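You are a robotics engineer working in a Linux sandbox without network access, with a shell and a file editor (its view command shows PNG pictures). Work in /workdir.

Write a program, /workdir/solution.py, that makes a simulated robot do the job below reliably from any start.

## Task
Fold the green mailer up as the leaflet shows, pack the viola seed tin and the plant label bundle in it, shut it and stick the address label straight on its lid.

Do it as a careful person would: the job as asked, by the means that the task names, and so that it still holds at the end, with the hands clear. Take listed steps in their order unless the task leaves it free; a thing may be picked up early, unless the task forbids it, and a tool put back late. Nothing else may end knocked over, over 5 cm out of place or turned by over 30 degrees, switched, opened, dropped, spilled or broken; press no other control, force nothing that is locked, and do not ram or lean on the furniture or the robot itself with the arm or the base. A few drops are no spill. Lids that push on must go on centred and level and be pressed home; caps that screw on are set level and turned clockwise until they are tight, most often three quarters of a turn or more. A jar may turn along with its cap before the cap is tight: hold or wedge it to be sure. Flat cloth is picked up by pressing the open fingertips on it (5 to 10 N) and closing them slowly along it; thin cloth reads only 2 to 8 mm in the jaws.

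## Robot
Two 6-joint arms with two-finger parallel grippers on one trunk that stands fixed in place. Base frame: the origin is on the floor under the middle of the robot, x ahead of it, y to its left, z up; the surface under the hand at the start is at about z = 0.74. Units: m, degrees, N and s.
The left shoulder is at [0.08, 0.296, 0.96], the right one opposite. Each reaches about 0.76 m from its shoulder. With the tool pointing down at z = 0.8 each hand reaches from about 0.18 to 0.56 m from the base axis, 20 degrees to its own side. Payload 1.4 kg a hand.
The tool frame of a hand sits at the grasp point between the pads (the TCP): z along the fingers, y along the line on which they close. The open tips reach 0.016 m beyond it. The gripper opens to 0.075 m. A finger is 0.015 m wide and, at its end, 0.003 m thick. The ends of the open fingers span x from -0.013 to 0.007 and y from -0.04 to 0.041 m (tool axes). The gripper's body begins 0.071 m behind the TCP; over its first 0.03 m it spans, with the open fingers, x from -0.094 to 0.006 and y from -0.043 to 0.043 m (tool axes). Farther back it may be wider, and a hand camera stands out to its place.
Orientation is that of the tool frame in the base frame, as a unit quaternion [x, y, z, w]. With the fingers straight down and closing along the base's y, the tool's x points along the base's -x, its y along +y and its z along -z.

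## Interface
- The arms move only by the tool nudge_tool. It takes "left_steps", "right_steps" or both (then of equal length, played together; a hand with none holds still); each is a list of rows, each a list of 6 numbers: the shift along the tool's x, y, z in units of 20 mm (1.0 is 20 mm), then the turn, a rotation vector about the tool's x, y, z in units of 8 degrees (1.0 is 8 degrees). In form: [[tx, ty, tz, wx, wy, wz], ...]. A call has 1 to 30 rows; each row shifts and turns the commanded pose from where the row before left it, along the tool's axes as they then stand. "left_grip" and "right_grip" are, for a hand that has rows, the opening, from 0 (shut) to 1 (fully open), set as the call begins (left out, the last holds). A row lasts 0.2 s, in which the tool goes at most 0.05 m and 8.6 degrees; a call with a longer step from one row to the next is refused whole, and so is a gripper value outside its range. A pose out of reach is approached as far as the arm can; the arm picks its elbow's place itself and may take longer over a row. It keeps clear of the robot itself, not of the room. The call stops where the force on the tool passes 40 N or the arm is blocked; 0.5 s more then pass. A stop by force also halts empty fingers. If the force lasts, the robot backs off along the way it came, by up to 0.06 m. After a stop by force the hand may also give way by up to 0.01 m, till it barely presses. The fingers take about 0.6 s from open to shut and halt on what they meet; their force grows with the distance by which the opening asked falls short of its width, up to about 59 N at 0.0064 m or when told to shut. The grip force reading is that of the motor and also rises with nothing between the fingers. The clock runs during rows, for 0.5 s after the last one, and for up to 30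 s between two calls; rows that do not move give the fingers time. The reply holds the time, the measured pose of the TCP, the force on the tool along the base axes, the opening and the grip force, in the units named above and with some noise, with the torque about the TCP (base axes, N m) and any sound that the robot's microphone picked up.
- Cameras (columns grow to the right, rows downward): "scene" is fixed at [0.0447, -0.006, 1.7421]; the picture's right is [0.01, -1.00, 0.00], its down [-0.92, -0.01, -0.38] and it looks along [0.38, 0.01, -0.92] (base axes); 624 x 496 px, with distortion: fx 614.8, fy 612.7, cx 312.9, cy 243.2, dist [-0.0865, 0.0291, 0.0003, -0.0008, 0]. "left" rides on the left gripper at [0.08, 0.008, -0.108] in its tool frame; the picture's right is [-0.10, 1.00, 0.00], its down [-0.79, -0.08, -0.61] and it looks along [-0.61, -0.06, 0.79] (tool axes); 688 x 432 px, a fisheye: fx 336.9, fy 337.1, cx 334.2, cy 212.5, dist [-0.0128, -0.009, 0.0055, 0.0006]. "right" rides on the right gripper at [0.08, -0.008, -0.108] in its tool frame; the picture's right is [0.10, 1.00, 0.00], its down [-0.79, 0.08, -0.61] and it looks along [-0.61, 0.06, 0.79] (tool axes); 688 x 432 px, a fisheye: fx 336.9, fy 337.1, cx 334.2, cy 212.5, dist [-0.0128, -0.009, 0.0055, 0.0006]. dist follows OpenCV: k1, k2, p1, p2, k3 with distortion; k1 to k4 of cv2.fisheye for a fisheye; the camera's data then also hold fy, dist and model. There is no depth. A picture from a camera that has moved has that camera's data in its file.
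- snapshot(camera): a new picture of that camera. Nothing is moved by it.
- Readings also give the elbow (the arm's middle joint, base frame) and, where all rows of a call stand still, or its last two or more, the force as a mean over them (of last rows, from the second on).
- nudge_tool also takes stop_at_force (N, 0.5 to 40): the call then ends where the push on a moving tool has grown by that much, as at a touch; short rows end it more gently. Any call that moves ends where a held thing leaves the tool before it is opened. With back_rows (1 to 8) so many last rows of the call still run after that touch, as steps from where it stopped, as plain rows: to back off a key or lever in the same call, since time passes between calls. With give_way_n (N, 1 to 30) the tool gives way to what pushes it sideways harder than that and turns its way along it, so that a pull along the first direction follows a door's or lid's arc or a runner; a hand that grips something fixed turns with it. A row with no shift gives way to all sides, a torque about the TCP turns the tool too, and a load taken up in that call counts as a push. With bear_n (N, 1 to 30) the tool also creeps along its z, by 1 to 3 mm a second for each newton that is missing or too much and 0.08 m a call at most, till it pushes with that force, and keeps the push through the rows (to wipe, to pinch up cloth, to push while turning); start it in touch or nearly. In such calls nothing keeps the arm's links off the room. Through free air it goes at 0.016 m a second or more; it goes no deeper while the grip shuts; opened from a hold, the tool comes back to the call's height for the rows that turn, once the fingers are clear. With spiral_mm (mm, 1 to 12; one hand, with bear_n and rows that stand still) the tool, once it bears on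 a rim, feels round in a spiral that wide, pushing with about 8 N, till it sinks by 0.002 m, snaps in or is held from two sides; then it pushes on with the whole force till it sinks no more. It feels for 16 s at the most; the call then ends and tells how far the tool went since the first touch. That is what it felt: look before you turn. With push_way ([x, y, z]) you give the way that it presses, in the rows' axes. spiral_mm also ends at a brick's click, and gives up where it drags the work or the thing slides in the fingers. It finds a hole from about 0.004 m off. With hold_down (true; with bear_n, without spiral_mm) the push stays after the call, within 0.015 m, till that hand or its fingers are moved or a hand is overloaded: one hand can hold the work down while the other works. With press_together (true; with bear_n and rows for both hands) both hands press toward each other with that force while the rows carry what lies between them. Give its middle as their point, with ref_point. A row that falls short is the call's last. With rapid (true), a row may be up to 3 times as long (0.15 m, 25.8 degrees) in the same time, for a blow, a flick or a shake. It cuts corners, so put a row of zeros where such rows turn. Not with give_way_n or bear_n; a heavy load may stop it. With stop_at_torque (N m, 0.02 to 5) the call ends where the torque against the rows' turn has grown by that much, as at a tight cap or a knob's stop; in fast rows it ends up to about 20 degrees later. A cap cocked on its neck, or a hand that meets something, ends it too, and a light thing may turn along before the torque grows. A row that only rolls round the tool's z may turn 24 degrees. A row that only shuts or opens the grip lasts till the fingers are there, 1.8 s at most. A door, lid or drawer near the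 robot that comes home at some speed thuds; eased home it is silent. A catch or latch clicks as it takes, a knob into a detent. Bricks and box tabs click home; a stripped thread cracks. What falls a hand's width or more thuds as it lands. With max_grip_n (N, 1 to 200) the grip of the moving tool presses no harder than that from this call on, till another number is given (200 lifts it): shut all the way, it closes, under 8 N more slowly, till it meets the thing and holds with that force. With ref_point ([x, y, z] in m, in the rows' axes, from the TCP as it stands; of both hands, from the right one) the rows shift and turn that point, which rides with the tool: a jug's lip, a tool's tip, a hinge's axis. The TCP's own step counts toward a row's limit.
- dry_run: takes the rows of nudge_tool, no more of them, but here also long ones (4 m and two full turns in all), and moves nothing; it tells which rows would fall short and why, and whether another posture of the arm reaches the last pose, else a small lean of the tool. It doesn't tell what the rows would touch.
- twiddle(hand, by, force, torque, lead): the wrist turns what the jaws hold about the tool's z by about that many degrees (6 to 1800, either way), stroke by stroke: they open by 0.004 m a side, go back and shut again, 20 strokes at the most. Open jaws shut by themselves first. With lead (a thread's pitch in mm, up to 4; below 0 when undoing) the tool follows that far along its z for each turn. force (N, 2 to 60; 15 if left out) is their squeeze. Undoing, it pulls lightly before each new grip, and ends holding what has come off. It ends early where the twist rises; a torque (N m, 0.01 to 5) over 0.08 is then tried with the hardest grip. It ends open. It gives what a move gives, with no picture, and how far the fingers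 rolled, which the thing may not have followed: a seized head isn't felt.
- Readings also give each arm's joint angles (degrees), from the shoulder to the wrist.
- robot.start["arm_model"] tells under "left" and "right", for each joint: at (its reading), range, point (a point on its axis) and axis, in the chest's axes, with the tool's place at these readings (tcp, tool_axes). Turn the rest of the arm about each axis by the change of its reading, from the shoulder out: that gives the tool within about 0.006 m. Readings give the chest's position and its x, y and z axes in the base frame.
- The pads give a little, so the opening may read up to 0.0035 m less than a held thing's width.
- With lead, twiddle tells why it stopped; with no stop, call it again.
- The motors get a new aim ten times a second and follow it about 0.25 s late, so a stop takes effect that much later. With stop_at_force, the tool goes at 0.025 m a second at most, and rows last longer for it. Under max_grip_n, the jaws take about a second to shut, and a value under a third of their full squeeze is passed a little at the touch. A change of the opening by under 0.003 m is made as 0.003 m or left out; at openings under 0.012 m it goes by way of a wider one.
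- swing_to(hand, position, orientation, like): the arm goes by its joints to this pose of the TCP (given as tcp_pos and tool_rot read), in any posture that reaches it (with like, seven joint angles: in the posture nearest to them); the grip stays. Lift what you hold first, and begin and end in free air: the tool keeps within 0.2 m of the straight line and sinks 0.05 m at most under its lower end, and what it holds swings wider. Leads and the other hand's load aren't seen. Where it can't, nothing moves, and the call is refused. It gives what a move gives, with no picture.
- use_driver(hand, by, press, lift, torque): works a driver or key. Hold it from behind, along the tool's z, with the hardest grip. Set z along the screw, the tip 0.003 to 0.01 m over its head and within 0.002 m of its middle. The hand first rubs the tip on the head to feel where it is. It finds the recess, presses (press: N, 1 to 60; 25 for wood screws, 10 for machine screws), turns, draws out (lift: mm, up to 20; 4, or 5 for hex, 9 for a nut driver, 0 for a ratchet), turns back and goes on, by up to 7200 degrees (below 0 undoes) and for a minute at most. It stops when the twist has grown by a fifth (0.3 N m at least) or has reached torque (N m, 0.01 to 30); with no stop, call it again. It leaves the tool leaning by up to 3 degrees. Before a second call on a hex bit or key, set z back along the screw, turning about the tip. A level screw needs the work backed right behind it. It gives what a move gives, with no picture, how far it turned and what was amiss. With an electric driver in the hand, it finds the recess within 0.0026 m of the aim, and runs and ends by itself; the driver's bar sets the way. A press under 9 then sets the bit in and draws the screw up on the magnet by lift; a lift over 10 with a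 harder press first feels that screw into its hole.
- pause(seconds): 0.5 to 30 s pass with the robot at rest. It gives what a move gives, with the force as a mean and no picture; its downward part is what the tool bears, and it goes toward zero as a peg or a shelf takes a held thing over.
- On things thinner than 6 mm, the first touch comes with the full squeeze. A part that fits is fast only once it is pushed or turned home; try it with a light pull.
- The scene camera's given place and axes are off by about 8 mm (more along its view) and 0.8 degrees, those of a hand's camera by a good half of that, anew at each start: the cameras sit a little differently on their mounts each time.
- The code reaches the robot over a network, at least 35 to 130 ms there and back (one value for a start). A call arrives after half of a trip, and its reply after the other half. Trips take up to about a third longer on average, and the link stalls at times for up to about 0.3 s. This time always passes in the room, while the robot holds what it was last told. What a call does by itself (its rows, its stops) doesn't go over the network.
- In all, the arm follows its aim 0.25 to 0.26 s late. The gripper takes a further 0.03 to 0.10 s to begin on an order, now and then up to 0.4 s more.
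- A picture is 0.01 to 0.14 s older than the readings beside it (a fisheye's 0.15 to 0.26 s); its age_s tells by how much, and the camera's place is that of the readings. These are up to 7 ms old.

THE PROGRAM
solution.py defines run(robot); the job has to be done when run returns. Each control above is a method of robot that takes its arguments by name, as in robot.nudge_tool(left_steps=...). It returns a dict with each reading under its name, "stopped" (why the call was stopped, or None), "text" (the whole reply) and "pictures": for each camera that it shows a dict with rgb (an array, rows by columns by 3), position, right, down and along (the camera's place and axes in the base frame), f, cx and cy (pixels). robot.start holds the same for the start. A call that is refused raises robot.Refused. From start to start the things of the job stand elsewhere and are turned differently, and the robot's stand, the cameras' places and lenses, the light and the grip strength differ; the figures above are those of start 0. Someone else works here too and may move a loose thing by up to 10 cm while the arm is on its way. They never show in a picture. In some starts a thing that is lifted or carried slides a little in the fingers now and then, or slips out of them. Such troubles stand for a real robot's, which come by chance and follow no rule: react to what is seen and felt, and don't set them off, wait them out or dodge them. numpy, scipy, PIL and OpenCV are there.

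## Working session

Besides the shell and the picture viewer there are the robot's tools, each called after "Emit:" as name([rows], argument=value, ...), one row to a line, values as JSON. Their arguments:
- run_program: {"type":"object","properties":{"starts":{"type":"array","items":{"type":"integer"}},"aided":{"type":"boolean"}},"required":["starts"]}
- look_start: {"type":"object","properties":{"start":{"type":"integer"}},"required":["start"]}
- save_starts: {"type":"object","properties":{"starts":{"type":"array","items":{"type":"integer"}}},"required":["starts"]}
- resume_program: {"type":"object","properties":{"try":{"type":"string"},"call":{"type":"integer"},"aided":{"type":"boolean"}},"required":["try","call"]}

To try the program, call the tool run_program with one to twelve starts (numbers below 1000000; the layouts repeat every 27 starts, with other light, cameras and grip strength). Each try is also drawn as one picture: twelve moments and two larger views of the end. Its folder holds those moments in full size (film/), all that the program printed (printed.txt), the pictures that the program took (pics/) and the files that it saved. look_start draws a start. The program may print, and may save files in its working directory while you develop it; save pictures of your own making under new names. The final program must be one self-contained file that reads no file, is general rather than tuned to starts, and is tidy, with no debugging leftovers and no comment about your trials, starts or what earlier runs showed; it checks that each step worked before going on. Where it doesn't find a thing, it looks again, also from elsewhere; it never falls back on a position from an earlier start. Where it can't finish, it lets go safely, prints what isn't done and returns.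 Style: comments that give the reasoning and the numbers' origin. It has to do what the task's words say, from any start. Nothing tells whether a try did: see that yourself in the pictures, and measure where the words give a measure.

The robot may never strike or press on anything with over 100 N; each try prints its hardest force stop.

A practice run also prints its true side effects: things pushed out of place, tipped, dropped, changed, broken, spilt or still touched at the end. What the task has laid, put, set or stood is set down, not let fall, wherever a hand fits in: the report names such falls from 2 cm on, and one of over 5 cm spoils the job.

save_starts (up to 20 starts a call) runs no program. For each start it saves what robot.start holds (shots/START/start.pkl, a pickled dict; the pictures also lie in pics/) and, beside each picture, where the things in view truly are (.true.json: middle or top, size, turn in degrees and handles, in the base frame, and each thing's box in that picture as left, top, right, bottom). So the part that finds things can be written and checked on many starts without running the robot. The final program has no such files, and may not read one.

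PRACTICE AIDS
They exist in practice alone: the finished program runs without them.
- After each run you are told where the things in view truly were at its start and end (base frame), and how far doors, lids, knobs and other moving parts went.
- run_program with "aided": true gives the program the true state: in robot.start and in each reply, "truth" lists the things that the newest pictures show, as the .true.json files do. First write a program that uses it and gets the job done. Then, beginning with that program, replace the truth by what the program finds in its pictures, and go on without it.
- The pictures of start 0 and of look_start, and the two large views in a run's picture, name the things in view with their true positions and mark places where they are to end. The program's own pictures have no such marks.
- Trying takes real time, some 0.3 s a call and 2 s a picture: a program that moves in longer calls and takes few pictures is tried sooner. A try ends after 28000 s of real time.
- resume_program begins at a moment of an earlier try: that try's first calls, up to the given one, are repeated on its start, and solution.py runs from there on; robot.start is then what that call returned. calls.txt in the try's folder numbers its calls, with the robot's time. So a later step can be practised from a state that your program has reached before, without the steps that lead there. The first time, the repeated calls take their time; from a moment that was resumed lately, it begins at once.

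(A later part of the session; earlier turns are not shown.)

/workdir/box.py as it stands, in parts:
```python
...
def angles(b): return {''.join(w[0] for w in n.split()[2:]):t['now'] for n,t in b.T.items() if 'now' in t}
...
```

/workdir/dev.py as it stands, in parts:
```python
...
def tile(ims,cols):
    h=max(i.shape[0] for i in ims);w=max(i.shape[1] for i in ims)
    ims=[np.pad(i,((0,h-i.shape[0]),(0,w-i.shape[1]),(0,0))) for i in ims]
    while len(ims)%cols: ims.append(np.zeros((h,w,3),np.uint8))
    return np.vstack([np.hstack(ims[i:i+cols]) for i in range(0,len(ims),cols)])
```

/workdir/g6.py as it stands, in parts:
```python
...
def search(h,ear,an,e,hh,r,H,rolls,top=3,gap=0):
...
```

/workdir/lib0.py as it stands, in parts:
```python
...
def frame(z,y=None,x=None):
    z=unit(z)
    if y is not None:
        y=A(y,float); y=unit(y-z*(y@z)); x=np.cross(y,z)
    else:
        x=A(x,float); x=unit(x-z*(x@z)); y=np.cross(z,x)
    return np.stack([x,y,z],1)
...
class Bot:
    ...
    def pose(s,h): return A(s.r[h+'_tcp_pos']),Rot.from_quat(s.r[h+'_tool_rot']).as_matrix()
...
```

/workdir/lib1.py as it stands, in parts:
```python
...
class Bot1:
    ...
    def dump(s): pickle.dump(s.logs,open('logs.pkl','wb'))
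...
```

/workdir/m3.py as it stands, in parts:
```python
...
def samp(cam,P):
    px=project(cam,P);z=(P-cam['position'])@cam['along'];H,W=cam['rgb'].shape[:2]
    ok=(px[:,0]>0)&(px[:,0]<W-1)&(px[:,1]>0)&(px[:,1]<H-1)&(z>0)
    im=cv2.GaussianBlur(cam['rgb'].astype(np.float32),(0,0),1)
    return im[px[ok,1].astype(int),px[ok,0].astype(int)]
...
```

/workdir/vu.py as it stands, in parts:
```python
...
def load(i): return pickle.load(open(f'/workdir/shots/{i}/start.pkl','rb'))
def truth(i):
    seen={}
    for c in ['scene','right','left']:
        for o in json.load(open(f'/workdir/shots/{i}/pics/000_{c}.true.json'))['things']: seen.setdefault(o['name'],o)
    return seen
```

```bash
mkdir -p /workdir/src; cd /workdir/src; cat > 1_base.py <<'E'
"""Fold the green mailer, pack it, shut it and label it.

Lengths are in mm, forces in N and angles in degrees; only joint angles are in radians.

The mailer's frame has its origin under the middle of the floor panel, u toward the lid,
v to the left and z up. Every motion is written once, for the left hand in that frame, and
is mirrored in v for the right hand.
"""
import re
from collections import namedtuple

import cv2
import numpy as np
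from scipy.ndimage import map_coordinates
from scipy.optimize import least_squares
from scipy.spatial.transform import Rotation

X, Y, Z = np.eye(3)
MIRROR = np.diag([1.0, -1.0, 1.0])
DOWN = np.diag([-1.0, 1.0, -1.0])  # fingers down, closing along v, camera toward the robot
TABLE_Z = 740.0


class Trouble(Exception):
    """A step did not go as meant."""


# ---------------------------------------------------------------------------- geometry

def vec(*values):
    return np.array(values, float)


def norm(v):
    return np.linalg.norm(v, axis=-1)


def unit(v):
    v = np.asarray(v, float)
    return v / (norm(v)[..., None] + 1e-12)


def rotation(rotvec):
    x, y, z = rotvec
    angle = np.sqrt(x * x + y * y + z * z) + 1e-12
    k = np.array([[0, -z, y], [z, 0, -x], [-y, x, 0]]) / angle
    return np.eye(3) + np.sin(angle) * k + (1 - np.cos(angle)) * k @ k


def rotvec_of(matrix):
    return Rotation.from_matrix(matrix).as_rotvec()


def about(axis, degrees):
    return rotation(axis * np.radians(degrees))


def flat_frame(x, y, yaw, z=TABLE_Z):
    """Origin and axes of something that lies level."""
    return vec(x, y, z), about(Z, yaw)


def grid(*ticks):
    return np.stack(np.meshgrid(*ticks, indexing='ij'), -1).reshape(-1, len(ticks)).astype(float)


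def leaning(along_u, along_v, yaw=0):
    """Tool down, turned by yaw, its fingers then swung toward +u and +v by these angles."""
    return rotation(np.radians([along_v, -along_u, 0])) @ about(Z, yaw) @ DOWN


def pointing(fingers, closing):
    """Tool with its fingers along one direction, closing as nearly as can be along the other."""
    z = unit(fingers)
    y = unit(closing - z * (closing @ z))
    return np.stack([np.cross(y, z), y, z], 1)


# ---------------------------------------------------------------------------- the mailer

THICKNESS = 2.8
FLOOR_U, FLOOR_V = 53.5, 93.3  # the creases round the floor
LID_U, TUCK_U = 114.2, 218.2  # where lid and tuck flap begin
EAR_V, WING_V = 90.0, 81.7  # where ears and lid wings begin
INNER_V, RIM_V = 161.2, 219.0  # where the inner side wall begins and ends

Panel = namedtuple('Panel', 'parent crease outward outline')


def build_panels():
    """The flat blank, as measured in rectified pictures. The right half's names end in _r."""
    def whole(*left):
        return list(left) + [(u, -v) for u, v in reversed(left)]

    panels = {
        'floor': Panel(None, None, None, whole((FLOOR_U, FLOOR_V), (-FLOOR_U, FLOOR_V))),
        'front': Panel('floor', -FLOOR_U * X, -X, whole((-FLOOR_U, EAR_V), (-113.5, EAR_V))),
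        'back': Panel('floor', FLOOR_U * X, X, whole((LID_U, EAR_V), (FLOOR_U, EAR_V))),
        'lid': Panel('back', LID_U * X, X, whole((TUCK_U, WING_V), (LID_U, WING_V))),
        'tuck': Panel('lid', TUCK_U * X, X, whole((272.4, 58), (267, 72), (254, 77), (TUCK_U, 77))),
    }
    ear = [(56, EAR_V), (111.5, EAR_V), (110, 114), (95.5, 138), (56, 138)]
    sides = {
        'front_ear': ('front', EAR_V, [(-u, v) for u, v in reversed(ear)]),
        'back_ear': ('back', EAR_V, ear),
        'wing': ('lid', WING_V, [(117, WING_V), (210.5, WING_V), (192.5, 133.7), (160, 133.7),
                                 (141.5, 120.5), (125, 103.5), (117.5, 90)]),
        'outer': ('floor', FLOOR_V, [(-54.7, FLOOR_V), (54.7, FLOOR_V), (54.7, 154.3), (-54.7, 154.3)]),
        'top': ('outer', 154.3, [(-50.3, 154.3), (50.3, 154.3), (50.3, INNER_V), (-50.3, INNER_V)]),
        'inner': ('top', INNER_V, [(-50.3, INNER_V), (50.3, INNER_V), (47.5, RIM_V), (-47.5, RIM_V)]),
    }
    for name, (parent, v, outline) in sides.items():
        panels[name] = Panel(parent, v * Y, Y, outline)
        panels[name + '_r'] = Panel(parent + '_r' if parent in sides else parent, -v * Y, -Y,
                                    [(a, -b) for a, b in reversed(outline)])
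    return panels


PANELS = build_panels()
NAMES = list(PANELS)
CREASES = NAMES[1:]


def lineage(name):
    return [] if name is None else lineage(PANELS[name].parent) + [name]


def folded(name, angles):
    """The shift and turn that take a panel from the flat blank to its folded place."""
    panel = PANELS[name]
    if panel.parent is None:
        return np.zeros(3), np.eye(3)
    shift, turn = folded(panel.parent, angles)
    hinge = panel.crease + THICKNESS / 2 * Z
    fold = about(vec(panel.outward[1], -panel.outward[0], 0), angles.get(name, 0))
    return shift + turn @ (hinge - fold @ hinge), turn @ fold


def spot(name, u, v, z=THICKNESS / 2, **angles):
    """Where the blank's point (u, v, z) of that panel is at these crease angles."""
    shift, turn = folded(name, angles)
    return shift + turn @ vec(u, v, z)


def facing(name, **angles):
    """The normal of the panel's inner face."""
    return folded(name, angles)[1][:, 2]


def filling(outline, spacing):
    """Evenly spread points inside an outline."""
    corners = np.array(outline, np.float32)
    ticks = [np.arange(low + spacing / 2, high, spacing) for low, high in zip(corners.min(0), corners.max(0))]
    inside = [p for p in grid(*ticks) if cv2.pointPolygonTest(corners, tuple(p), True) > 3]
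    return np.array([[*p, THICKNESS / 2] for p in inside]).reshape(-1, 3)


class Mailer:
    """Where the mailer lies and how far each crease is folded."""

    # Every outline is padded to eight edges, so that all panels fit in one array.
    EDGES = np.array([[[(*p.outline[(i + k) % len(p.outline)], THICKNESS / 2) for k in (0, 1)]
                       for i in range(8)] for p in PANELS.values()])
    DOTS = [filling(p.outline, 16) for p in PANELS.values()]
    CARRIES = {crease: np.array([crease in lineage(name) for name in NAMES]) for crease in CREASES}

    def __init__(self, pose, angles=None):
        self.pose = np.array(pose, float)  # x, y, yaw
        self.angles = {**dict.fromkeys(CREASES, 0.0), **(angles or {})}
        self.frame = origin, axes = flat_frame(*self.pose)
        places = [folded(name, self.angles) for name in NAMES]
        self.shifts = np.array([origin + axes @ shift for shift, _ in places])
        self.turns = np.array([axes @ turn for _, turn in places])
        self.edges = self.shifts[:, None, None] + np.einsum('pij,pekj->peki', self.turns, self.EDGES)

    def with_angles(self, **angles):
        return Mailer(self.pose, {**self.angles, **angles})

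    def dots(self):
        return np.vstack([shift + dots @ turn.T for shift, turn, dots in zip(self.shifts, self.turns, self.DOTS)])

    def hinge(self, crease):
        i, panel = NAMES.index(crease), PANELS[crease]
        return (self.shifts[i] + self.turns[i] @ (panel.crease + THICKNESS / 2 * Z),
                self.turns[i] @ np.cross(panel.outward, Z))


E
cat > 2_vision.py <<'E'
# ---------------------------------------------------------------------------- pictures

# Colours are divided by the table's, which takes out the light and the camera's cast. The card
# then reads as below, and anything grey, such as a hand, as a multiple of (1, 1.08, 1.26).
CARD_COLOUR = vec(0.39, 0.73, 0.60)
EXCESS_GREEN = vec(-0.69, 1, -0.31)  # gives zero on both table and grey, 0.275 on the card


def sample(image, pixels, outside=0.0):
    return map_coordinates(image, [pixels[..., 1], pixels[..., 0]], order=1, cval=outside)


def ridges(image, steepness):
    """Edge points to a fraction of a pixel, with the direction in which the image rises."""
    slope = np.stack([cv2.Sobel(image, cv2.CV_32F, *d, scale=1 / 8) for d in ((1, 0), (0, 1))], -1)
    size = norm(slope)
    rows, columns = np.nonzero(size > steepness)
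    pixels, uphill, here = np.c_[columns, rows].astype(float), unit(slope[rows, columns]), size[rows, columns]
    before, after = sample(size, pixels - uphill), sample(size, pixels + uphill)
    peak = (here >= before) & (here > after)
    shift = (before - after)[peak] / (before - 2 * here + after)[peak] / 2
    return pixels[peak] + shift[:, None] * uphill[peak], uphill[peak]


class Picture:
    """One picture with its camera's place; eye and axes are corrected by the calibration."""

    def __init__(self, shot, table_colour=None):
        self.focal, self.middle = vec(shot['f'], shot.get('fy', shot['f'])), vec(shot['cx'], shot['cy'])
        self.fisheye = shot.get('model') == 'fisheye'
        self.lens = np.array(shot.get('dist', np.zeros(5)), float)
        self.eye = 1000 * np.array(shot['position'], float)
        self.axes = Rotation.from_matrix(np.array([shot['right'], shot['down'], shot['along']]).T).as_matrix()
        self.told = self.eye, self.axes
        rgb = cv2.GaussianBlur(shot['rgb'].astype(np.float32), (0, 0), 0.9)
        self.table_colour = self.guess_table_colour(rgb) if table_colour is None else table_colour
        self.rgb = (rgb / self.table_colour).astype(np.float32)
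        red, green, blue = np.moveaxis(self.rgb, -1, 0)
        self.excess = (self.rgb @ EXCESS_GREEN).astype(np.float32)
        greenness, blueness = self.excess / (green + 0.08), (blue - red) / (blue + red + 0.05)
        self.card = greenness > 0.17  # half the card's
        self.table = (abs(greenness) < 0.07) & (abs(blueness) < 0.055) & (green > 0.35) & (green < 1.4)
        self.outline = None

    @staticmethod
    def guess_table_colour(rgb):
        """The card is green under any cast. It suggests the table's colour, which is then sought nearby."""
        colours = rgb[::3, ::3].reshape(-1, 3) + 1
        card = colours[colours @ EXCESS_GREEN > 0.25 * colours[:, 1] + 3]
        if len(card) < 100:
            raise Trouble('no green card in view')
        guess = np.median(card, 0) / CARD_COLOUR
        for spread in (0.06, 0.04, 0.04):
            ratio = np.log(colours / guess)
            shade = ratio.mean(1)
            near = (abs(shade) < 0.3) & (norm(ratio - shade[:, None]) < spread)
            guess = np.median(colours[near], 0) if near.sum() > 100 else guess
        return guess

    def bend(self, flat):
        """The lens: ideal image coordinates (angles, in a fisheye) to real ones."""
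        r2, k = (flat ** 2).sum(-1, keepdims=True), self.lens
        if self.fisheye:
            return flat * (1 + r2 * (k[0] + r2 * (k[1] + r2 * (k[2] + r2 * k[3]))))
        skew = k[[3, 2]]
        return flat * (1 + r2 * (k[0] + r2 * (k[1] + r2 * k[4])) + 2 * (flat @ skew)[..., None]) + r2 * skew

    def pixels(self, points):
        seen = (points - self.eye) @ self.axes
        if self.fisheye:
            flat = unit(seen[..., :2]) * np.arctan2(norm(seen[..., :2]), seen[..., 2])[..., None]
        else:
            flat = seen[..., :2] / np.maximum(seen[..., 2:], 1)
        return self.bend(np.clip(flat, -1.6, 1.6)) * self.focal + self.middle

    def rays(self, pixels):
        """Unit rays in the camera's own axes."""
        flat = real = (pixels - self.middle) / self.focal
        for _ in range(8):
            flat = flat + real - self.bend(flat)
        if self.fisheye:
            angle = norm(flat)[..., None]
            return np.concatenate([unit(flat) * np.sin(angle), np.cos(angle)], -1)
        return unit(np.concatenate([flat, np.ones_like(flat[..., :1])], -1))

    def lookup(self, image, points):
        """The image's values where these points show, and zero out of view."""
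        column, row = np.moveaxis(np.rint(self.pixels(points)).astype(int), -1, 0)
        inside = (column >= 0) & (column < image.shape[1]) & (row >= 0) & (row < image.shape[0])
        values = image[row * inside, column * inside]
        values[~inside] = 0
        return values

    def card_edges(self, most=450):
        """Rays through the card's edges, the direction across each, and which of them are firm.

        Card against table is firm: it must be the mailer's outline. Card against card or against
        something pale may be an edge, a shadow or a drawing on the leaflet. Card against dark
        grey is a hand in front of it, and is left out.
        """
        if self.outline is None:
            card, table, green = self.card.astype(np.float32), self.table.astype(np.float32), self.rgb[..., 1]
            pixels, inward = ridges(self.excess, 0.025)
            within, beyond = pixels + 2.5 * inward, pixels - 3.5 * inward
            border = (sample(card, within) > 0.9) & (sample(card, beyond, 1) < 0.1)
            firm = border & (sample(table, beyond) > 0.9) & (sample(table, beyond - 2 * inward) > 0.5)
            pale = border & (sample(green, beyond) > 1.3)
            folds, uphill = ridges(np.log(green + 0.1), 0.035)
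            inner = (sample(card, folds + 4 * uphill) > 0.9) & (sample(card, folds - 4 * uphill) > 0.9)
            groups = [np.c_[pixels, inward][firm], np.r_[np.c_[pixels, inward][pale], np.c_[folds, uphill][inner]]]
            groups = [g[np.linspace(0, len(g) - 1, min(len(g), most)).astype(int)] for g in groups]
            found = np.vstack(groups)
            rays = self.rays(found[:, :2])
            along = self.rays(found[:, :2] + found[:, [3, 2]] * [-1, 1])
            self.outline = rays, unit(np.cross(rays, along)), np.arange(len(found)) < len(groups[0])
        return self.outline


Match = namedtuple('Match', 'gap normal ray depth panel firm')


def match_edges(mailer, picture, eye, axes):
    """Pair each edge point with an edge of the model; gap is how far it lies outside that edge.

    With the eye, an edge spans a plane, and a convex panel shows where a ray is inside all of its
    planes. That holds for any lens.
    """
    rays, across, firm = picture.card_edges()
    rays, across, each = rays @ axes.T, across @ axes.T, np.arange(len(rays))
    normals = mailer.turns[:, :, 2]
    ends = mailer.edges - eye
    height = (ends[:, 0, 0] * normals).sum(1)
    ends = ends - (np.sign(height)[:, None] * normals * THICKNESS / 2)[:, None, None]  # the face in view
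    planes = unit(np.cross(ends[:, :, 0], ends[:, :, 1])) * -np.sign(height)[:, None, None]
    beyond = np.einsum('ni,pei->npe', rays, planes, optimize=True)
    edge, outside = beyond.argmax(2), beyond.max(2)
    # Seen edge-on, the planes leave an endless sliver: a cone round the panel cuts it off.
    corners = unit(ends[:, :, 0])
    axis = unit(corners.sum(1))
    width = np.arccos(np.einsum('pei,pi->pe', corners, axis).min(1))
    outside = np.maximum(outside, np.arccos(np.clip(rays @ axis.T, -1, 1)) - width - 0.003)
    a, b = np.moveaxis(ends[np.arange(len(NAMES)), edge], 2, 0)
    normal = planes[np.arange(len(NAMES)), edge]
    depth = norm(np.cross(a, b)) / (norm(np.cross(rays[:, None], b - a)) + 1e-9)
    depth = np.minimum(depth, np.maximum(norm(a), norm(b)))
    gap = outside * depth
    cover = np.where(gap < -3, abs(height / (rays @ normals.T + 1e-9)), np.inf).min(1)
    hidden = depth > cover[:, None] + 6
    askew = abs(np.einsum('npi,ni->np', normal, across)) < 0.9
    loose = abs(gap) + 1000 * (hidden | askew)
    panel = np.where(firm, outside.argmin(1), loose.argmin(1))
    gap = np.where(firm | (loose[each, panel] < 1000), gap[each, panel], 1000)
    return Match(gap, normal[each, panel], rays, depth[each, panel], panel, firm)


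def edge_noise(match, picture):
    """Half a pixel from the picture and 0.7 mm from the model's outline."""
    return np.hypot(0.7, 0.5 * match.depth / picture.focal[0])


Fit = namedtuple('Fit', 'mailer cameras weight')


def fit_mailer(mailer, pictures, pose_doubt, angle_doubts, camera_doubt, reaches, firm_only=False):
    """Robust Gauss-Newton on the edges for the mailer's pose, some creases and a small shift and
    turn of each camera. The doubts are the priors' spreads; reaches say from how far an edge
    pulls in each round. weight is the inverse covariance of the unknowns, in that order.
    """
    creases = list(angle_doubts)
    first = 3 + len(creases)
    prior = 1 / np.r_[pose_doubt, list(angle_doubts.values()), np.tile(np.repeat(camera_doubt, 3), len(pictures))] ** 2
    change, start, degree = np.zeros(len(prior)), mailer, np.radians(1)
    for reach in reaches:
        weight, pull = np.diag(prior), prior * change
        cameras = change[first:].reshape(-1, 6)
        for i, (picture, camera) in enumerate(zip(pictures, cameras)):
            eye = picture.eye + camera[:3]
            m = match_edges(mailer, picture, eye, rotation(degree * camera[3:]) @ picture.axes)
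            points = eye + m.ray * m.depth[:, None]
            slope = np.zeros((len(points), len(prior)))
            slope[:, :2] = -m.normal[:, :2]
            slope[:, 2] = -degree * np.cross(points - mailer.frame[0], m.normal)[:, 2]
            for k, crease in enumerate(creases):
                hinge, axis = mailer.hinge(crease)
                slope[:, 3 + k] = -degree * (np.cross(points - hinge, m.normal) @ axis) * Mailer.CARRIES[crease][m.panel]
            slope[:, first + 6 * i:first + 6 * i + 6] = np.c_[m.normal, degree * np.cross(points - eye, m.normal)]
            noise = edge_noise(m, picture)
            scale = np.maximum(np.where(m.firm, reach, min(reach, 4)), 2 * noise)
            # Neighbouring points share their errors, so ten of them count as one.
            trust = np.where(m.firm, 0.1, 0 if firm_only else 0.04) / (1 + (m.gap / scale) ** 2) ** 2 / (scale / 2) ** 2
            weight += slope.T @ (slope * trust[:, None])
            pull += slope.T @ (trust * m.gap)
        change -= np.linalg.solve(weight, pull)
        mailer = Mailer(start.pose + change[:3],
                        {**start.angles, **{c: start.angles[c] + d for c, d in zip(creases, change[3:])}})
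    return Fit(mailer, change[first:].reshape(-1, 6), weight)


def search_pose(mailer, pictures, poses):
    """Of these poses, the one that puts most of the model on card and least of it on the table."""
    origin, axes = mailer.frame
    dots = (mailer.dots()[::3] - origin) @ axes
    scores = np.zeros(len(poses))
    for picture in pictures:
        votes = picture.card.astype(np.int8) - picture.table
        for yaw in np.unique(poses[:, 2]):
            these = poses[:, 2] == yaw
            points = (dots @ about(Z, yaw).T + TABLE_Z * Z) + (poses[these] * [1, 1, 0])[:, None]
            scores[these] += picture.lookup(votes, points).mean(1)
    return Mailer(poses[scores.argmax()], mailer.angles), scores.max()


E
cat > 3_arm.py <<'E'
# ---------------------------------------------------------------------------- the arms

# From robot.start['arm_model']: a turret, three pitch joints, a swing out of the arm's plane
# and a roll. Counted as below, both arms are the same.
SHOULDER, UPPER_ARM, FOREARM, WRIST = 20.0, 264.0, 252.4, 73.9
ELBOW_KINK = np.radians(13.76)  # the elbow's reading when the arm is straight
WRIST_TO_TCP = vec(44, 0, 166.4)
JOINT_LOW = np.radians([-146, -86, 18, -86.5, -86.5, -116.5])
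JOINT_HIGH = np.radians([146, 116, 173, 86.5, 86.5, 116.5])
# Measured by pressing on the table and by reversing: the joints' stiffness (N mm a radian) and
# how far friction leaves each behind its aim. The shoulder's grows with the reach.
JOINT_STIFFNESS = 1000 * vec(64, 64, 64, 16, 10, 7.7)
JOINT_LAG = np.radians([0.29, 0, 0.62, 0.68, 0.56, 0.45])
SHOULDER_LAG = np.radians(0.00123)  # per mm of lever of elbow, wrist and hand together

TIP = vec(-3, 0, 16)  # between the ends of the fingers, in tool axes
OPEN = 75.0


def linkage(q):
    """The TCP, the tool's axes, and a point and the axis of each joint, from the arm's base."""
    turret = rotation(Z * q[0])
    upper, fore, wrist = (turret @ rotation(Y * a) for a in (q[1], q[1] + q[2] - ELBOW_KINK, q[1] + q[2] + q[3]))
    tool = wrist @ rotation(-X * q[4]) @ rotation(Z * q[5])
    points = np.cumsum([0 * X, SHOULDER * turret[:, 0], UPPER_ARM * upper[:, 2], FOREARM * fore[:, 2],
                        WRIST * wrist[:, 2], 0 * X], 0)
    axes = np.array([Z, turret[:, 1], turret[:, 1], turret[:, 1], -wrist[:, 0], tool[:, 2]])
    return points[-1] + tool @ WRIST_TO_TCP, tool, points, axes


def posture(tcp, tool):
    """The inverse of linkage with the elbow up, for one pose or many. Too far a pose gives an
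    elbow angle below the straight arm's."""
    centre = tcp - tool @ WRIST_TO_TCP
    turret = np.arctan2(centre[..., 1], centre[..., 0])
    outward = np.stack([np.cos(turret), np.sin(turret), 0 * turret], -1)
    sideways = np.cross(Z, outward)
    x, y, z = np.moveaxis(tool, -1, 0)
    pitch = np.arctan2((z * outward).sum(-1), z[..., 2]) % (2 * np.pi)
    swing = np.arcsin(np.clip((z * sideways).sum(-1), -1, 1))
    swing_axis = -np.cos(pitch)[..., None] * outward + np.sin(pitch)[..., None] * Z
    roll = np.arctan2((y * swing_axis).sum(-1), -(x * swing_axis).sum(-1))
    out, up = norm(centre[..., :2]) - SHOULDER - WRIST * np.sin(pitch), centre[..., 2] - WRIST * np.cos(pitch)
    cosine = (out ** 2 + up ** 2 - UPPER_ARM ** 2 - FOREARM ** 2) / (2 * UPPER_ARM * FOREARM)
    bend = np.arccos(np.clip(cosine, -1, 1))
    shoulder = np.arctan2(out, up) - np.arctan2(FOREARM * np.sin(bend), UPPER_ARM + FOREARM * np.cos(bend))
    elbow = bend + ELBOW_KINK
    return np.stack([turret, shoulder, elbow - 2 * np.maximum(cosine - 1, 0), pitch - shoulder - elbow, swing, roll], -1)


# A step of a path: the fingertips' place, the tool's axes, the force they are to exert and the
# number of rows. What is left out stays as it was.
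To = namedtuple('To', 'point turn push rows', defaults=(None,) * 4)


class Arm:
    """One arm: its calibration, its readings, and the commands that get its fingertips to a place."""

    # Spreads of the calibration's unknowns, from the robot's description: six joint offsets,
    # then shift and turn of the arm's base and of the camera on its mount (mm and radians).
    DOUBT = np.repeat([0.05, 0.05, 5, 0.015, 4, 0.01], 3)

    def __init__(self, name, start):
        self.name, self.suffix = name, '' if name == 'left' else '_r'
        self.mirror = np.eye(3) if name == 'left' else MIRROR
        joints = 1000 * (np.array(start['arm_model'][name]['point']) + start['chest position'])
        self.base = vec(*joints[0, :2], joints[1, 2])
        self.errors = np.zeros(18)
        self.read(start)
        tcp, tool = self.reading
        eye, axes = Picture(start['pictures'][name], np.ones(3)).told
        self.mount = tool.T @ (eye - tcp), tool.T @ axes
        self.resync()

    def read(self, reply):
        self.reading = (1000 * np.array(reply[self.name + '_tcp_pos']),
                        Rotation.from_quat(reply[self.name + '_tool_rot']).as_matrix())
        self.q = posture(self.reading[0] - self.base, self.reading[1])
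        self.force = np.array(reply[self.name + '_force'])
        self.gap = 1000 * reply[self.name + '_finger_gap']

    def resync(self):
        """After a stop the robot's command is the pose it measured, with no push left in it."""
        self.sent, self.aim_q, self.aim = self.reading, self.q, self.true_pose(self.q)
        self.push, self.heading = np.zeros(3), np.zeros(6)

    def told_pose(self, q):
        tcp, tool = linkage(q)[:2]
        return self.base + tcp, tool

    def true_pose(self, q, errors=None):
        errors = self.errors if errors is None else errors
        tcp, tool = linkage(q + errors[:6])[:2]
        tilt = rotation(errors[9:12])
        return self.base + errors[6:9] + tilt @ tcp, tilt @ tool

    def true_camera(self, q, errors=None):
        errors = self.errors if errors is None else errors
        tcp, tool = self.true_pose(q, errors)
        return tcp + tool @ (self.mount[0] + errors[12:15]), tool @ rotation(errors[15:]) @ self.mount[1]

    def joints_of(self, picture):
        """The joints' readings at a picture, which follow from its camera's told place."""
        tool = picture.told[1] @ self.mount[1].T
        return posture(picture.told[0] - tool @ self.mount[0] - self.base, tool)

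    def joints_for(self, tcp, tool):
        tilt = rotation(self.errors[9:12])
        return posture((tcp - self.base - self.errors[6:9]) @ tilt, tilt.T @ tool) - self.errors[:6]

    def solve(self, point, tool, tip):
        """Joints that put the tip on the point. Beyond their range the tool's attitude gives way."""
        q = self.joints_for(point - tool @ tip, tool)
        if (q > JOINT_LOW).all() and (q < JOINT_HIGH).all():
            return q

        def misses(q):
            tcp, turned = self.true_pose(q)
            return np.r_[tcp + turned @ tip - point, 10 * rotvec_of(turned @ tool.T)]

        best = least_squares(misses, np.clip(q, JOINT_LOW + 0.01, JOINT_HIGH - 0.01), bounds=(JOINT_LOW, JOINT_HIGH),
                             ftol=1e-4)
        if norm(best.fun[:3]) > 5:
            raise Trouble(f'the {self.name} hand cannot reach that far')
        return best.x

    def command(self, q, push, tip):
        """The pose to ask for so that the soft joints come to rest at q and exert that push."""
        self.heading = np.clip(self.heading + (q - self.aim_q) / np.radians(0.15), -1, 1)
        self.aim_q = q
        tcp, tool, points, axes = linkage(q + self.errors[:6])
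        torques = (np.cross(axes, tcp + tool @ tip - points) @ push)
        levers = norm(np.array([points[2], points[3], tcp - tool @ vec(44, 0, 100)])[:, :2] - points[1, :2]).sum()
        lag = JOINT_LAG + np.eye(6)[1] * SHOULDER_LAG * levers
        return self.told_pose(np.clip(q + lag * self.heading + torques / JOINT_STIFFNESS,
                                      JOINT_LOW - 0.015, JOINT_HIGH + 0.015))

    def plan(self, steps, frame, tip, stride):
        """One command a row. The tip goes straight; the attitude goes the way of the joints."""
        (origin, axes), tip, commands = frame, self.mirror @ tip, []
        axes = axes @ self.mirror
        for step in steps:
            start, q0, push0 = self.aim[0] + self.aim[1] @ tip, self.aim_q, self.push
            end = start if step.point is None else origin + axes @ step.point
            tool = self.aim[1] if step.turn is None else axes @ step.turn @ self.mirror
            push = push0 if step.push is None else axes @ (step.push * np.ones(3))
            q1 = self.solve(end, tool, tip)
            rows = step.rows or int(np.ceil(max(norm(end - start) / stride, np.degrees(abs(q1 - q0).max()) / 8,
                                                norm(rotvec_of(tool @ self.aim[1].T)) / np.radians(6.5),
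                                                norm(push - push0) / 5, 1) - 1e-6))
            for t in np.arange(1, rows + 1) / rows:
                q = q1 if t == 1 else self.solve(start + t * (end - start), self.true_pose(q0 + t * (q1 - q0))[1], tip)
                commands.append(self.command(q, push0 + t * (push - push0), tip))
            self.aim, self.push = (end - tool @ tip, tool), push
        return commands

    def local(self, pose, frame, tip):
        axes = frame[1] @ self.mirror
        return (pose[0] + pose[1] @ self.mirror @ tip - frame[0]) @ axes, axes.T @ pose[1] @ self.mirror


E
cd ..; cat > mk.sh <<'E'
cat /workdir/src/*.py > /workdir/main.py
E
sh mk.sh; cat > t1.py <<'E'
import main,vu,time,numpy as np,pickle
from main import *
np.set_printoptions(suppress=True,linewidth=200,precision=2)
rng=np.random.default_rng(0)
for _ in range(200):
    q=rng.uniform([-1,-.5,.4,-1.4,-1.4,-2],[1,1.8,2.6,1.4,1.4,2]);p,R,P,_a=linkage(q)
    if P[-1,:2]@[np.cos(q[0]),np.sin(q[0])]>0 and 0<q[1:4].sum(): assert abs(posture(p,R)-q).max()<1e-6,(q,posture(p,R))
for i in range(27):
    s=vu.load(i);t=time.time();T=vu.truth(i)['green mailer']
    P=[Picture(s['pictures'][c]) for c in('scene',)]
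    m,sc=search_pose(Mailer([0,0,0]),P,grid(np.arange(180,560,14),np.arange(-300,301,14),np.arange(-50,51,5)));t1=time.time()
    f=fit_mailer(m,P,[20,20,8],{},[.1,.01],[20,12,8,5,3,3,2],True)
    mm=match_edges(f.mailer,P[0],P[0].eye,P[0].axes)
    tr=np.r_[np.array(T['centre'][:2])*1000,T['yaw']+90]
    print(i,round(sc,2),m.pose-tr,f.mailer.pose-tr,mm.firm.sum(),np.median(abs(mm.gap[mm.firm])).round(2),P[0].table_colour.round(),round(t1-t,2),round(time.time()-t1,2))
E
python t1.py
```

```text
0 0.75 [2. 6. 4.] [5.02 8.66 0.74] 450 1.54 [129. 121. 103.] 0.4 0.06
1 0.66 [ -9. -14.   0.] [-13.35 -22.78   0.41] 234 0.86 [97. 87. 70.] 0.28 0.05
2 0.66 [-3. 40. -3.] [ 0.93 28.1  -0.48] 279 0.73 [106.  93.  78.] 0.27 0.05
3 0.73 [-3. -3. -3.] [ -0.47 -20.65   0.27] 408 0.87 [98. 95. 83.] 0.25 0.05
4 0.67 [-12.   5.   1.] [-8.55  3.72 -0.41] 444 0.91 [109.  94.  76.] 0.22 0.06
5 0.85 [7. 6. 1.] [ 5.9   2.47 -0.09] 384 0.88 [125. 111.  93.] 0.36 0.06
6 0.78 [-4. -4. -1.] [-2.    1.15 -0.18] 352 0.78 [114. 102.  85.] 0.29 0.06
7 0.9 [15. 13. -2.] [ 8.58 -0.02 -1.88] 402 1.28 [112. 104.  87.] 0.29 0.06
8 0.69 [ 1. 20. -1.] [-9.66  7.02  0.51] 450 0.45 [100.  93.  76.] 0.28 0.06
9 0.78 [-22.  13.  -2.] [-10.12  -0.18   0.23] 402 0.58 [96. 88. 75.] 0.27 0.05
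10 0.89 [-2. 20.  2.] [-7.51 13.88 -0.88] 416 0.72 [94. 85. 68.] 0.28 0.06
11 0.83 [ 16. -11.   0.] [ 12.78 -10.64   0.26] 450 2.0 [110. 103.  89.] 0.29 0.06
12 0.79 [-8.  7. -2.] [ 0.87  4.06 -1.33] 339 0.45 [103.  84.  63.] 0.28 0.05
13 0.71 [-3.  2. -1.] [-3.51  9.98 -0.37] 364 0.73 [99. 99. 85.] 0.29 0.06
14 0.87 [ 7. -9.  0.] [ 5.81 -2.66 -1.11] 409 0.45 [107.  97.  82.] 0.3 0.06
15 0.66 [11. 13.  1.] [13.84  0.53 -0.1 ] 450 0.52 [85. 82. 68.] 0.27 0.05
16 0.7 [-8. -8.  3.] [-6.44 -2.73  1.23] 344 0.47 [122. 108.  87.] 0.25 0.05
17 0.73 [ 6. 32. -4.] [ 8.45 16.69 -0.52] 442 0.71 [102.  93.  79.] 0.28 0.06
18 0.76 [15. 24.  0.] [11.07 13.96  0.71] 414 1.75 [92. 86. 69.] 0.28 0.06
19 0.72 [3. 4. 1.] [ 6.38 -9.17 -0.59] 450 1.33 [128. 114.  90.] 0.28 0.06
20 0.63 [ 8. 21. -1.] [ 4.4   8.63 -0.82] 450 0.49 [111. 101.  84.] 0.27 0.06
21 0.85 [-12.   3.   0.] [-6.31 -1.67 -0.06] 439 2.58 [89. 78. 60.] 0.26 0.06
22 0.64 [ 1.  2. -2.] [-9.46  0.84 -0.2 ] 419 0.6 [76. 78. 70.] 0.27 0.06
23 0.78 [17. 12. -1.] [16.43  8.79 -0.03] 402 0.57 [119. 114.  99.] 0.27 0.06
24 0.73 [-10.   8.  -1.] [-15.22  -0.74  -0.78] 429 0.67 [100.  89.  72.] 0.29 0.06
25 0.71 [-27.  13.  -1.] [-21.14   1.51  -0.34] 450 0.58 [116. 102.  81.] 0.29 0.07
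26 0.89 [ 9. 14.  1.] [ 2.36  7.4  -0.39] 364 1.26 [109. 103.  88.] 0.28 0.06
```

```bash
cd /workdir/src; cat > 4_rig.py <<'E'
# ---------------------------------------------------------------------------- moving and looking

class Lost(Trouble):
    """What the fingers carried has left them."""


class Rig:
    """The two arms and three cameras, and what is known of the mailer."""

    def __init__(self, robot):
        self.robot = robot
        self.left, self.right = self.arms = Arm('left', robot.start), Arm('right', robot.start)
        self.scene_error = np.zeros(6)
        self.table_colours = {}
        self.mailer = None
        self.sounds = ''

    def call(self, control, **arguments):
        try:
            reply = getattr(self.robot, control)(**arguments)
        except self.robot.Refused as refusal:
            raise Trouble(f'{control} was refused: {refusal}') from refusal
        if 'left_tcp_pos' in reply:
            for arm in self.arms:
                arm.read(reply)
            self.sounds += ' '.join(re.findall('heard: (.*)', reply['text'])) + ' '
        return reply

    def other(self, arm):
        return self.right if arm is self.left else self.left

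    def settle(self, arm):
        """Rows are relative, so the robot's command has to be known: this sets it to where the hand is."""
        arm.resync()
        self.call('swing_to', hand=arm.name, position=(arm.sent[0] / 1000).tolist(),
                  orientation=Rotation.from_matrix(arm.sent[1]).as_quat().tolist())

    def move(self, paths, frame=None, tip=TIP, stride=20, gap=None, squeeze=200, still=0, carrying=False):
        """Play a path for one arm or for both, in the mailer's frame unless another is given."""
        plans = {arm: arm.plan(steps or [To()], frame or self.mailer.frame, tip, stride) for arm, steps in paths.items()}
        length = max(map(len, plans.values())) + still
        queue = [{arm: plan[min(i, len(plan) - 1)] for arm, plan in plans.items()} for i in range(length)]
        options = {} if gap is None else {arm.name + '_grip': gap / OPEN for arm in paths}
        # Lifting the limit on the squeeze while opening jerks what is held, so it is only set to close.
        if gap is not None and all(gap <= max(arm.gap, 0) for arm in paths):
            options['max_grip_n'] = squeeze
        interruptions = 0
        while queue:
            rows, sources = self.rows_for(queue)
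            reply = self.call('nudge_tool', **options, **{arm.name + '_steps': rows[arm] for arm in rows})
            options, stop = {}, reply['stopped']
            if stop and 'left the tool' in reply['text'] and not carrying and interruptions < 4:
                # Card that shifts in the jaws counts as lost and stops the call. That takes the
                # push out of both hands, so both are sent their commands again.
                interruptions += 1
                row = int(re.search(r'stopped in row (\d+)', reply['text']).group(1))
                queue = [{**{arm: arm.sent for arm in self.arms}, **entry}
                         for entry in queue[sources[min(row, len(sources)) - 1]:]]
                for arm in self.arms:
                    arm.sent = arm.reading
            elif stop:
                for arm in self.arms:
                    arm.resync()
                raise (Lost if 'left the tool' in reply['text'] else Trouble)(f'a move stopped: {stop}')
            elif 'out of reach' in reply['text']:
                for arm in rows:
                    self.settle(arm)
                raise Trouble('a move fell short')
            else:
                queue = queue[sources[-1] + 1:]

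    @staticmethod
    def rows_for(queue):
        """As much of the queue as fits in one call, and the entry that each row comes from."""
        rows, sources = {arm: [] for arm in queue[0]}, []
        for i, entry in enumerate(queue):
            changes = {arm: (tcp - arm.sent[0], rotvec_of(arm.sent[1].T @ tool)) for arm, (tcp, tool) in entry.items()}
            # A row may go 50 mm and 8.6 degrees, and a call may have 30 rows.
            count = 1 + int(max(max(norm(shift) / 49, np.degrees(norm(turn)) / 8.5) for shift, turn in changes.values()))
            if len(sources) + count > 30:
                break
            for arm, (shift, turn) in changes.items():
                for k in range(count):
                    axes = arm.sent[1] @ rotation(turn * k / count)
                    rows[arm].append((np.r_[shift @ axes / 20, np.degrees(turn) / 8] / count).tolist())
                arm.sent = entry[arm]
            sources += [i] * count
        return rows, sources

    def go(self, arm, *steps, **options):
        self.move({arm: steps}, **options)

    def pinch(self, arm, squeeze):
        self.go(arm, gap=0, squeeze=squeeze, still=5)  # the jaws take a second under a limit

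    def wait(self, seconds):
        self.call('pause', seconds=seconds)

    def at(self, arm, tip=TIP, frame=None):
        """Where the fingertips are, in the arm's own mirrored frame."""
        return arm.local(arm.true_pose(arm.q), frame or self.mailer.frame, tip)[0]

    def aimed_at(self, arm, tip=TIP, frame=None):
        return arm.local(arm.aim, frame or self.mailer.frame, tip)[0]

    def picture(self, camera, shot=None):
        picture = Picture(shot or self.call('snapshot', camera=camera)['pictures'][camera], self.table_colours.get(camera))
        picture.arm = {arm.name: arm for arm in self.arms}.get(camera)
        self.place_camera(picture)
        return picture

    def camera_of(self, picture, errors):
        if picture.arm:
            return picture.arm.true_camera(picture.arm.joints_of(picture), errors)
        return picture.told[0] + errors[:3], rotation(errors[3:]) @ picture.told[1]

    def place_camera(self, picture):
        picture.eye, picture.axes = self.camera_of(picture, picture.arm.errors if picture.arm else self.scene_error)

    # ------------------------------------------------------------------------ calibration

    def park(self, *arms):
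        """Out to the side and above everything on the table."""
        self.move({arm: [To(vec(260, 340, 190), leaning(5, 0))] for arm in arms}, frame=flat_frame(0, 0, 0), stride=45)

    def find_blank(self):
        """From the scene camera, and once more with the arms out of its way if that is unclear."""
        for attempt in range(3):
            try:
                picture = self.picture('scene')
                poses = grid(np.arange(180, 580, 14), np.arange(-320, 321, 14), np.arange(-55, 56, 5))
                mailer, score = search_pose(Mailer((0, 0, 0)), [picture], poses)
                if score > 0.45:
                    self.mailer = fit_mailer(mailer, [picture], (20, 20, 8), {}, (0.1, 0.01), (20, 12, 8, 5, 3), True).mailer
                    return picture
            except Trouble:
                pass
            self.move({arm: [To(vec(260 - 60 * attempt, 380 + 50 * attempt, 200), leaning(5, 10))] for arm in self.arms},
                      frame=flat_frame(0, 0, 0), stride=45)
        raise Trouble('the flat mailer was not found')

    def camera_slopes(self, arm, q):
        """How the hand camera's place depends on the calibration's unknowns, each scaled by its spread."""
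        eye, axes = arm.true_camera(q)
        moved = [arm.true_camera(q, arm.errors + 0.01 * change) for change in np.diag(Arm.DOUBT)]
        return 100 * np.array([np.r_[e - eye, 250 * rotvec_of(a @ axes.T)] for e, a in moved]).T

    def calibration_postures(self, arm, lens, count=11):
        """Postures that see much of the blank's outline and together tell most about the arm."""
        rng, (origin, axes) = np.random.default_rng(0), self.mailer.frame
        corners = self.mailer.edges[:, :, 0].reshape(-1, 3)
        corners = corners[norm(corners - origin) > 120]
        candidates = []
        for _ in range(3000):
            tool = leaning(rng.uniform(-10, 45), rng.uniform(-50, 20), rng.uniform(-120, 120))
            tool = axes @ arm.mirror @ tool @ arm.mirror
            q = arm.joints_for(origin + axes @ arm.mirror @ rng.uniform((-60, -30, 110), (130, 130, 170)), tool)
            if tool[2, 2] > -0.6 or min((q - JOINT_LOW).min(), (JOINT_HIGH - q).min()) < 0.2:
                continue
            lens.eye, lens.axes = arm.true_camera(q)
            pixels = lens.pixels(corners)
            # The hand fills the picture's lower part, and the chest plate reaches out to x = 110.
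            seen = (abs(pixels[:, 0] - lens.middle[0]) < 290) & (pixels[:, 1] > 20) & (pixels[:, 1] < 300)
            if seen.mean() > 0.6 and min(lens.eye[0], arm.true_pose(q)[0][0] - 130 * tool[0, 2]) > 215 and len(candidates) < 120:
                candidates.append((q, self.camera_slopes(arm, q)))
        chosen, known = [], np.eye(18)
        while candidates and len(chosen) < count:
            q, slopes = candidates.pop(np.argmax([np.linalg.slogdet(known + s.T @ s)[1] for _, s in candidates]))
            known += slopes.T @ slopes
            chosen.append(q)
        route = [arm.q]
        while chosen:
            route.append(chosen.pop(np.argmin([abs(q - route[-1]).max() for q in chosen])))
        return route[1:]

    def sight(self, picture, doubt):
        """The camera's place in the blank's frame as this picture tells it, and its weights; or None."""
        self.place_camera(picture)
        reaches = [r for r in (40, 30, 20, 14, 10, 7, 5, 3, 2, 2) if r <= 8 * doubt]
        fit = fit_mailer(self.mailer, [picture], (1e-3,) * 3, {}, (4 * doubt, doubt), reaches, True)
        eye, axes = picture.eye + fit.cameras[0, :3], rotation(np.radians(fit.cameras[0, 3:])) @ picture.axes
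        match = match_edges(self.mailer, picture, eye, axes)
        fits = (abs(match.gap) < 2 * edge_noise(match, picture))[match.firm]
        if fits.sum() < 120 or fits.mean() < 0.7:
            return None
        # A hand rests about 0.6 mm and 0.15 degrees off any calibration.
        spread = np.linalg.inv(fit.weight[3:, 3:]) + np.diag(np.repeat([0.6, 0.15], 3) ** 2) * (picture.arm is not None)
        origin, turn = self.mailer.frame
        return picture, (eye - origin) @ turn, turn.T @ axes, np.linalg.cholesky(np.linalg.inv(spread)).T

    def adjust(self, sights):
        """The errors of both arms and of the scene camera, and the blank's pose, that fit all sights."""
        doubt = np.r_[Arm.DOUBT, Arm.DOUBT, np.repeat([10, 0.012], 3), 100, 100, 20]
        slots = {self.left: slice(0, 18), self.right: slice(18, 36), None: slice(36, 42)}
        centre = np.r_[np.zeros(42), self.mailer.pose]
        unknowns = np.r_[self.left.errors, self.right.errors, self.scene_error, self.mailer.pose]

        def miss(sight, values):
            picture, eye, axes, weights = sight
            origin, turn = flat_frame(*values[42:])
            expected = self.camera_of(picture, values[slots[picture.arm]])
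            return weights @ np.r_[expected[0] - origin - turn @ eye, np.degrees(rotvec_of(expected[1] @ (turn @ axes).T))]

        for round_ in range(3):
            weight, pull = np.eye(45), (unknowns - centre) / doubt
            for sight in sights:
                now, slope = miss(sight, unknowns), np.zeros((6, 45))
                for k in np.r_[slots[sight[0].arm], 42:45]:
                    slope[:, k] = 1000 * (miss(sight, unknowns + np.eye(45)[k] * doubt / 1000) - now)
                trust = 1 / (1 + now @ now / 30) if round_ else 1
                weight += trust * slope.T @ slope
                pull += trust * slope.T @ now
            unknowns -= doubt * np.linalg.solve(weight, pull)
        self.left.errors, self.right.errors, self.scene_error = (unknowns[s] for s in slots.values())
        self.mailer = Mailer(unknowns[42:])
        return np.array([norm(miss(sight, unknowns)) for sight in sights])

    def calibrate(self):
        """The hands are some degrees and so a centimetre or two from where they read. The flat
        blank is a target of known shape: each hand looks at it from many postures."""
        for arm in self.arms:
            self.settle(arm)
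        for _ in range(3):
            pictures = [self.find_blank()]
            self.table_colours['scene'] = pictures[0].table_colour
            self.park(*self.arms)
            pictures.append(self.picture('scene'))
            sights = list(filter(None, [self.sight(p, 5) for p in pictures]))
            for arm in self.arms:
                lens = Picture(self.robot.start['pictures'][arm.name], np.ones(3))
                for i, q in enumerate(self.calibration_postures(arm, lens)):
                    # By the joints' readings, so that the path does not change as the calibration grows.
                    arm.aim = arm.true_pose(arm.aim_q)
                    tcp, tool = arm.true_pose(q)
                    self.go(arm, To(arm.mirror @ tcp, arm.mirror @ tool @ arm.mirror), frame=flat_frame(0, 0, 0, 0),
                            tip=0 * TIP, stride=45, gap=OPEN, still=1)
                    pictures.append(self.picture(arm.name))
                    sights += filter(None, [self.sight(pictures[-1], 5)])
                    if i in (0, 3):
                        self.adjust(sights)
                self.table_colours[arm.name] = np.median([p.table_colour for p in pictures if p.arm is arm], 0)
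                arm.aim = arm.true_pose(arm.aim_q)
                self.park(arm)
                pictures.append(self.picture('scene'))
                self.adjust(sights)
            sights = list(filter(None, [self.sight(p, 1) for p in pictures]))
            misses = self.adjust(sights)
            for arm in self.arms:
                arm.aim = arm.true_pose(arm.aim_q)
            for picture in pictures:
                self.place_camera(picture)
            # Sights that disagree mean that the blank was moved meanwhile.
            agreeing = [sight[0].arm for sight, miss in zip(sights, misses) if miss < 7]
            if min(map(agreeing.count, self.arms)) >= 8 and agreeing.count(None) >= 3:
                return pictures
        raise Trouble('the arms could not be calibrated on the blank')


E
cd ..; cat > harness.py <<'E'
"dev harness: logging, checkpoints, truth"
import sys,os,pickle,time,traceback,numpy as np
sys.path.insert(0,'/workdir')
import main
from main import *
np.set_printoptions(suppress=True,linewidth=200,precision=1)
SHORT={'fw':'front','bw':'back','l':'lid','tf':'tuck'}
for c,s in(('l',''),('r','_r')):
    for k,v in dict(fe='front_ear',be='back_ear',lw='wing',ow='outer',wt='top',iw='inner').items(): SHORT[c+k]=v+s
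class Spy:
    def __init__(s,robot):
        s.robot=robot;s.start=robot.start;s.Refused=robot.Refused;s.n=0;s.T={};s.age={};s.f=open('log.txt','w');s.logs=[];s.upd(robot.start);s.clock=0
    def say(s,*a): print(*a,file=s.f,flush=True)
    def upd(s,r):
        for t in r.get('truth',[]): s.T[t['name']]=t;s.age[t['name']]=s.n
    def __getattr__(s,name):
        def f(**k):
            try: r=getattr(s.robot,name)(**k)
            except s.robot.Refused as e: s.n+=1;s.say('  ! refused',s.n,name,str(e)[:150]);raise
            s.n+=1
            if name=='snapshot': s.upd(r)
            s.clock=r.get('clock',s.clock)
            for l in r['text'].split('\n'):
                if any(w in l for w in('heard','reach','short','stopped','leant','thud')): s.say('  !',s.n,l[:230])
            s.logs.append((name,k,r,s.n));return r
        return f
    def angles(s,age=3):
        return {SHORT[''.join(w[0] for w in n.split()[2:])]:t['now'] for n,t in s.T.items() if 'now' in t and n.startswith('green mailer') and s.n-s.age[n]<age}
def save(job,name):
    d={k:v for k,v in job.__dict__.items() if k!='robot' and not callable(v)}
    pickle.dump((d,job.robot.n),open(f'{name}.ck','wb'));job.robot.say('== checkpoint',name,'call',job.robot.n,'clock',job.robot.clock)
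def load(cls,robot,f):
    job=cls.__new__(cls);d,n=pickle.load(open(f,'rb'));job.__dict__.update(d);job.robot=robot;robot.n=n;return job
def guard(spy,f):
    try: f()
    except Exception: spy.say(traceback.format_exc()[-900:])
    finally: pickle.dump(spy.logs,open('logs.pkl','wb'))
E
cat > solution.py <<'E'
import sys;sys.path.insert(0,'/workdir')
from harness import *
def run(robot):
    spy=Spy(robot)
    def f():
        class R(Rig):
            def adjust(s,sights):
                t=time.process_time();m=Rig.adjust(s,sights);spy.say(len(sights),m,round(time.process_time()-t,1));return m
        r=R(spy);P=r.calibrate();T=spy.T['green mailer']
        spy.say('pose err',r.mailer.pose-np.r_[np.array(T['centre'][:2])*1000,T['yaw']+90],'clock',spy.clock,spy.n)
        for a in r.arms: e=a.errors;spy.say(np.degrees(e[:6]),e[6:9],np.degrees(e[9:12]),e[12:15],np.degrees(e[15:]))
        pickle.dump(P,open('pictures.pkl','wb'));save(r,'cal')
        # touch the table at a few places
        for a in r.arms:
            for p,R_ in (([-30,175,0],leaning(20,-10)),([120,150,0],leaning(30,0)),([-90,60,2.8],leaning(0,-25))):
                p=vec(*p)
                try:
                    r.go(a,To(p+120*Z,R_),To(p+12*Z),gap=0,stride=40);r.go(a,To(p,rows=3),To(push=-5*Z,rows=2),still=1);spy.say(a.name,r.at(a)-p,a.force);r.go(a,To(push=0),To(p+120*Z))
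                except Trouble as e: spy.say(e)
            r.park(a)
    guard(spy,f)
E
sh mk.sh
```

```text
(no output)
```

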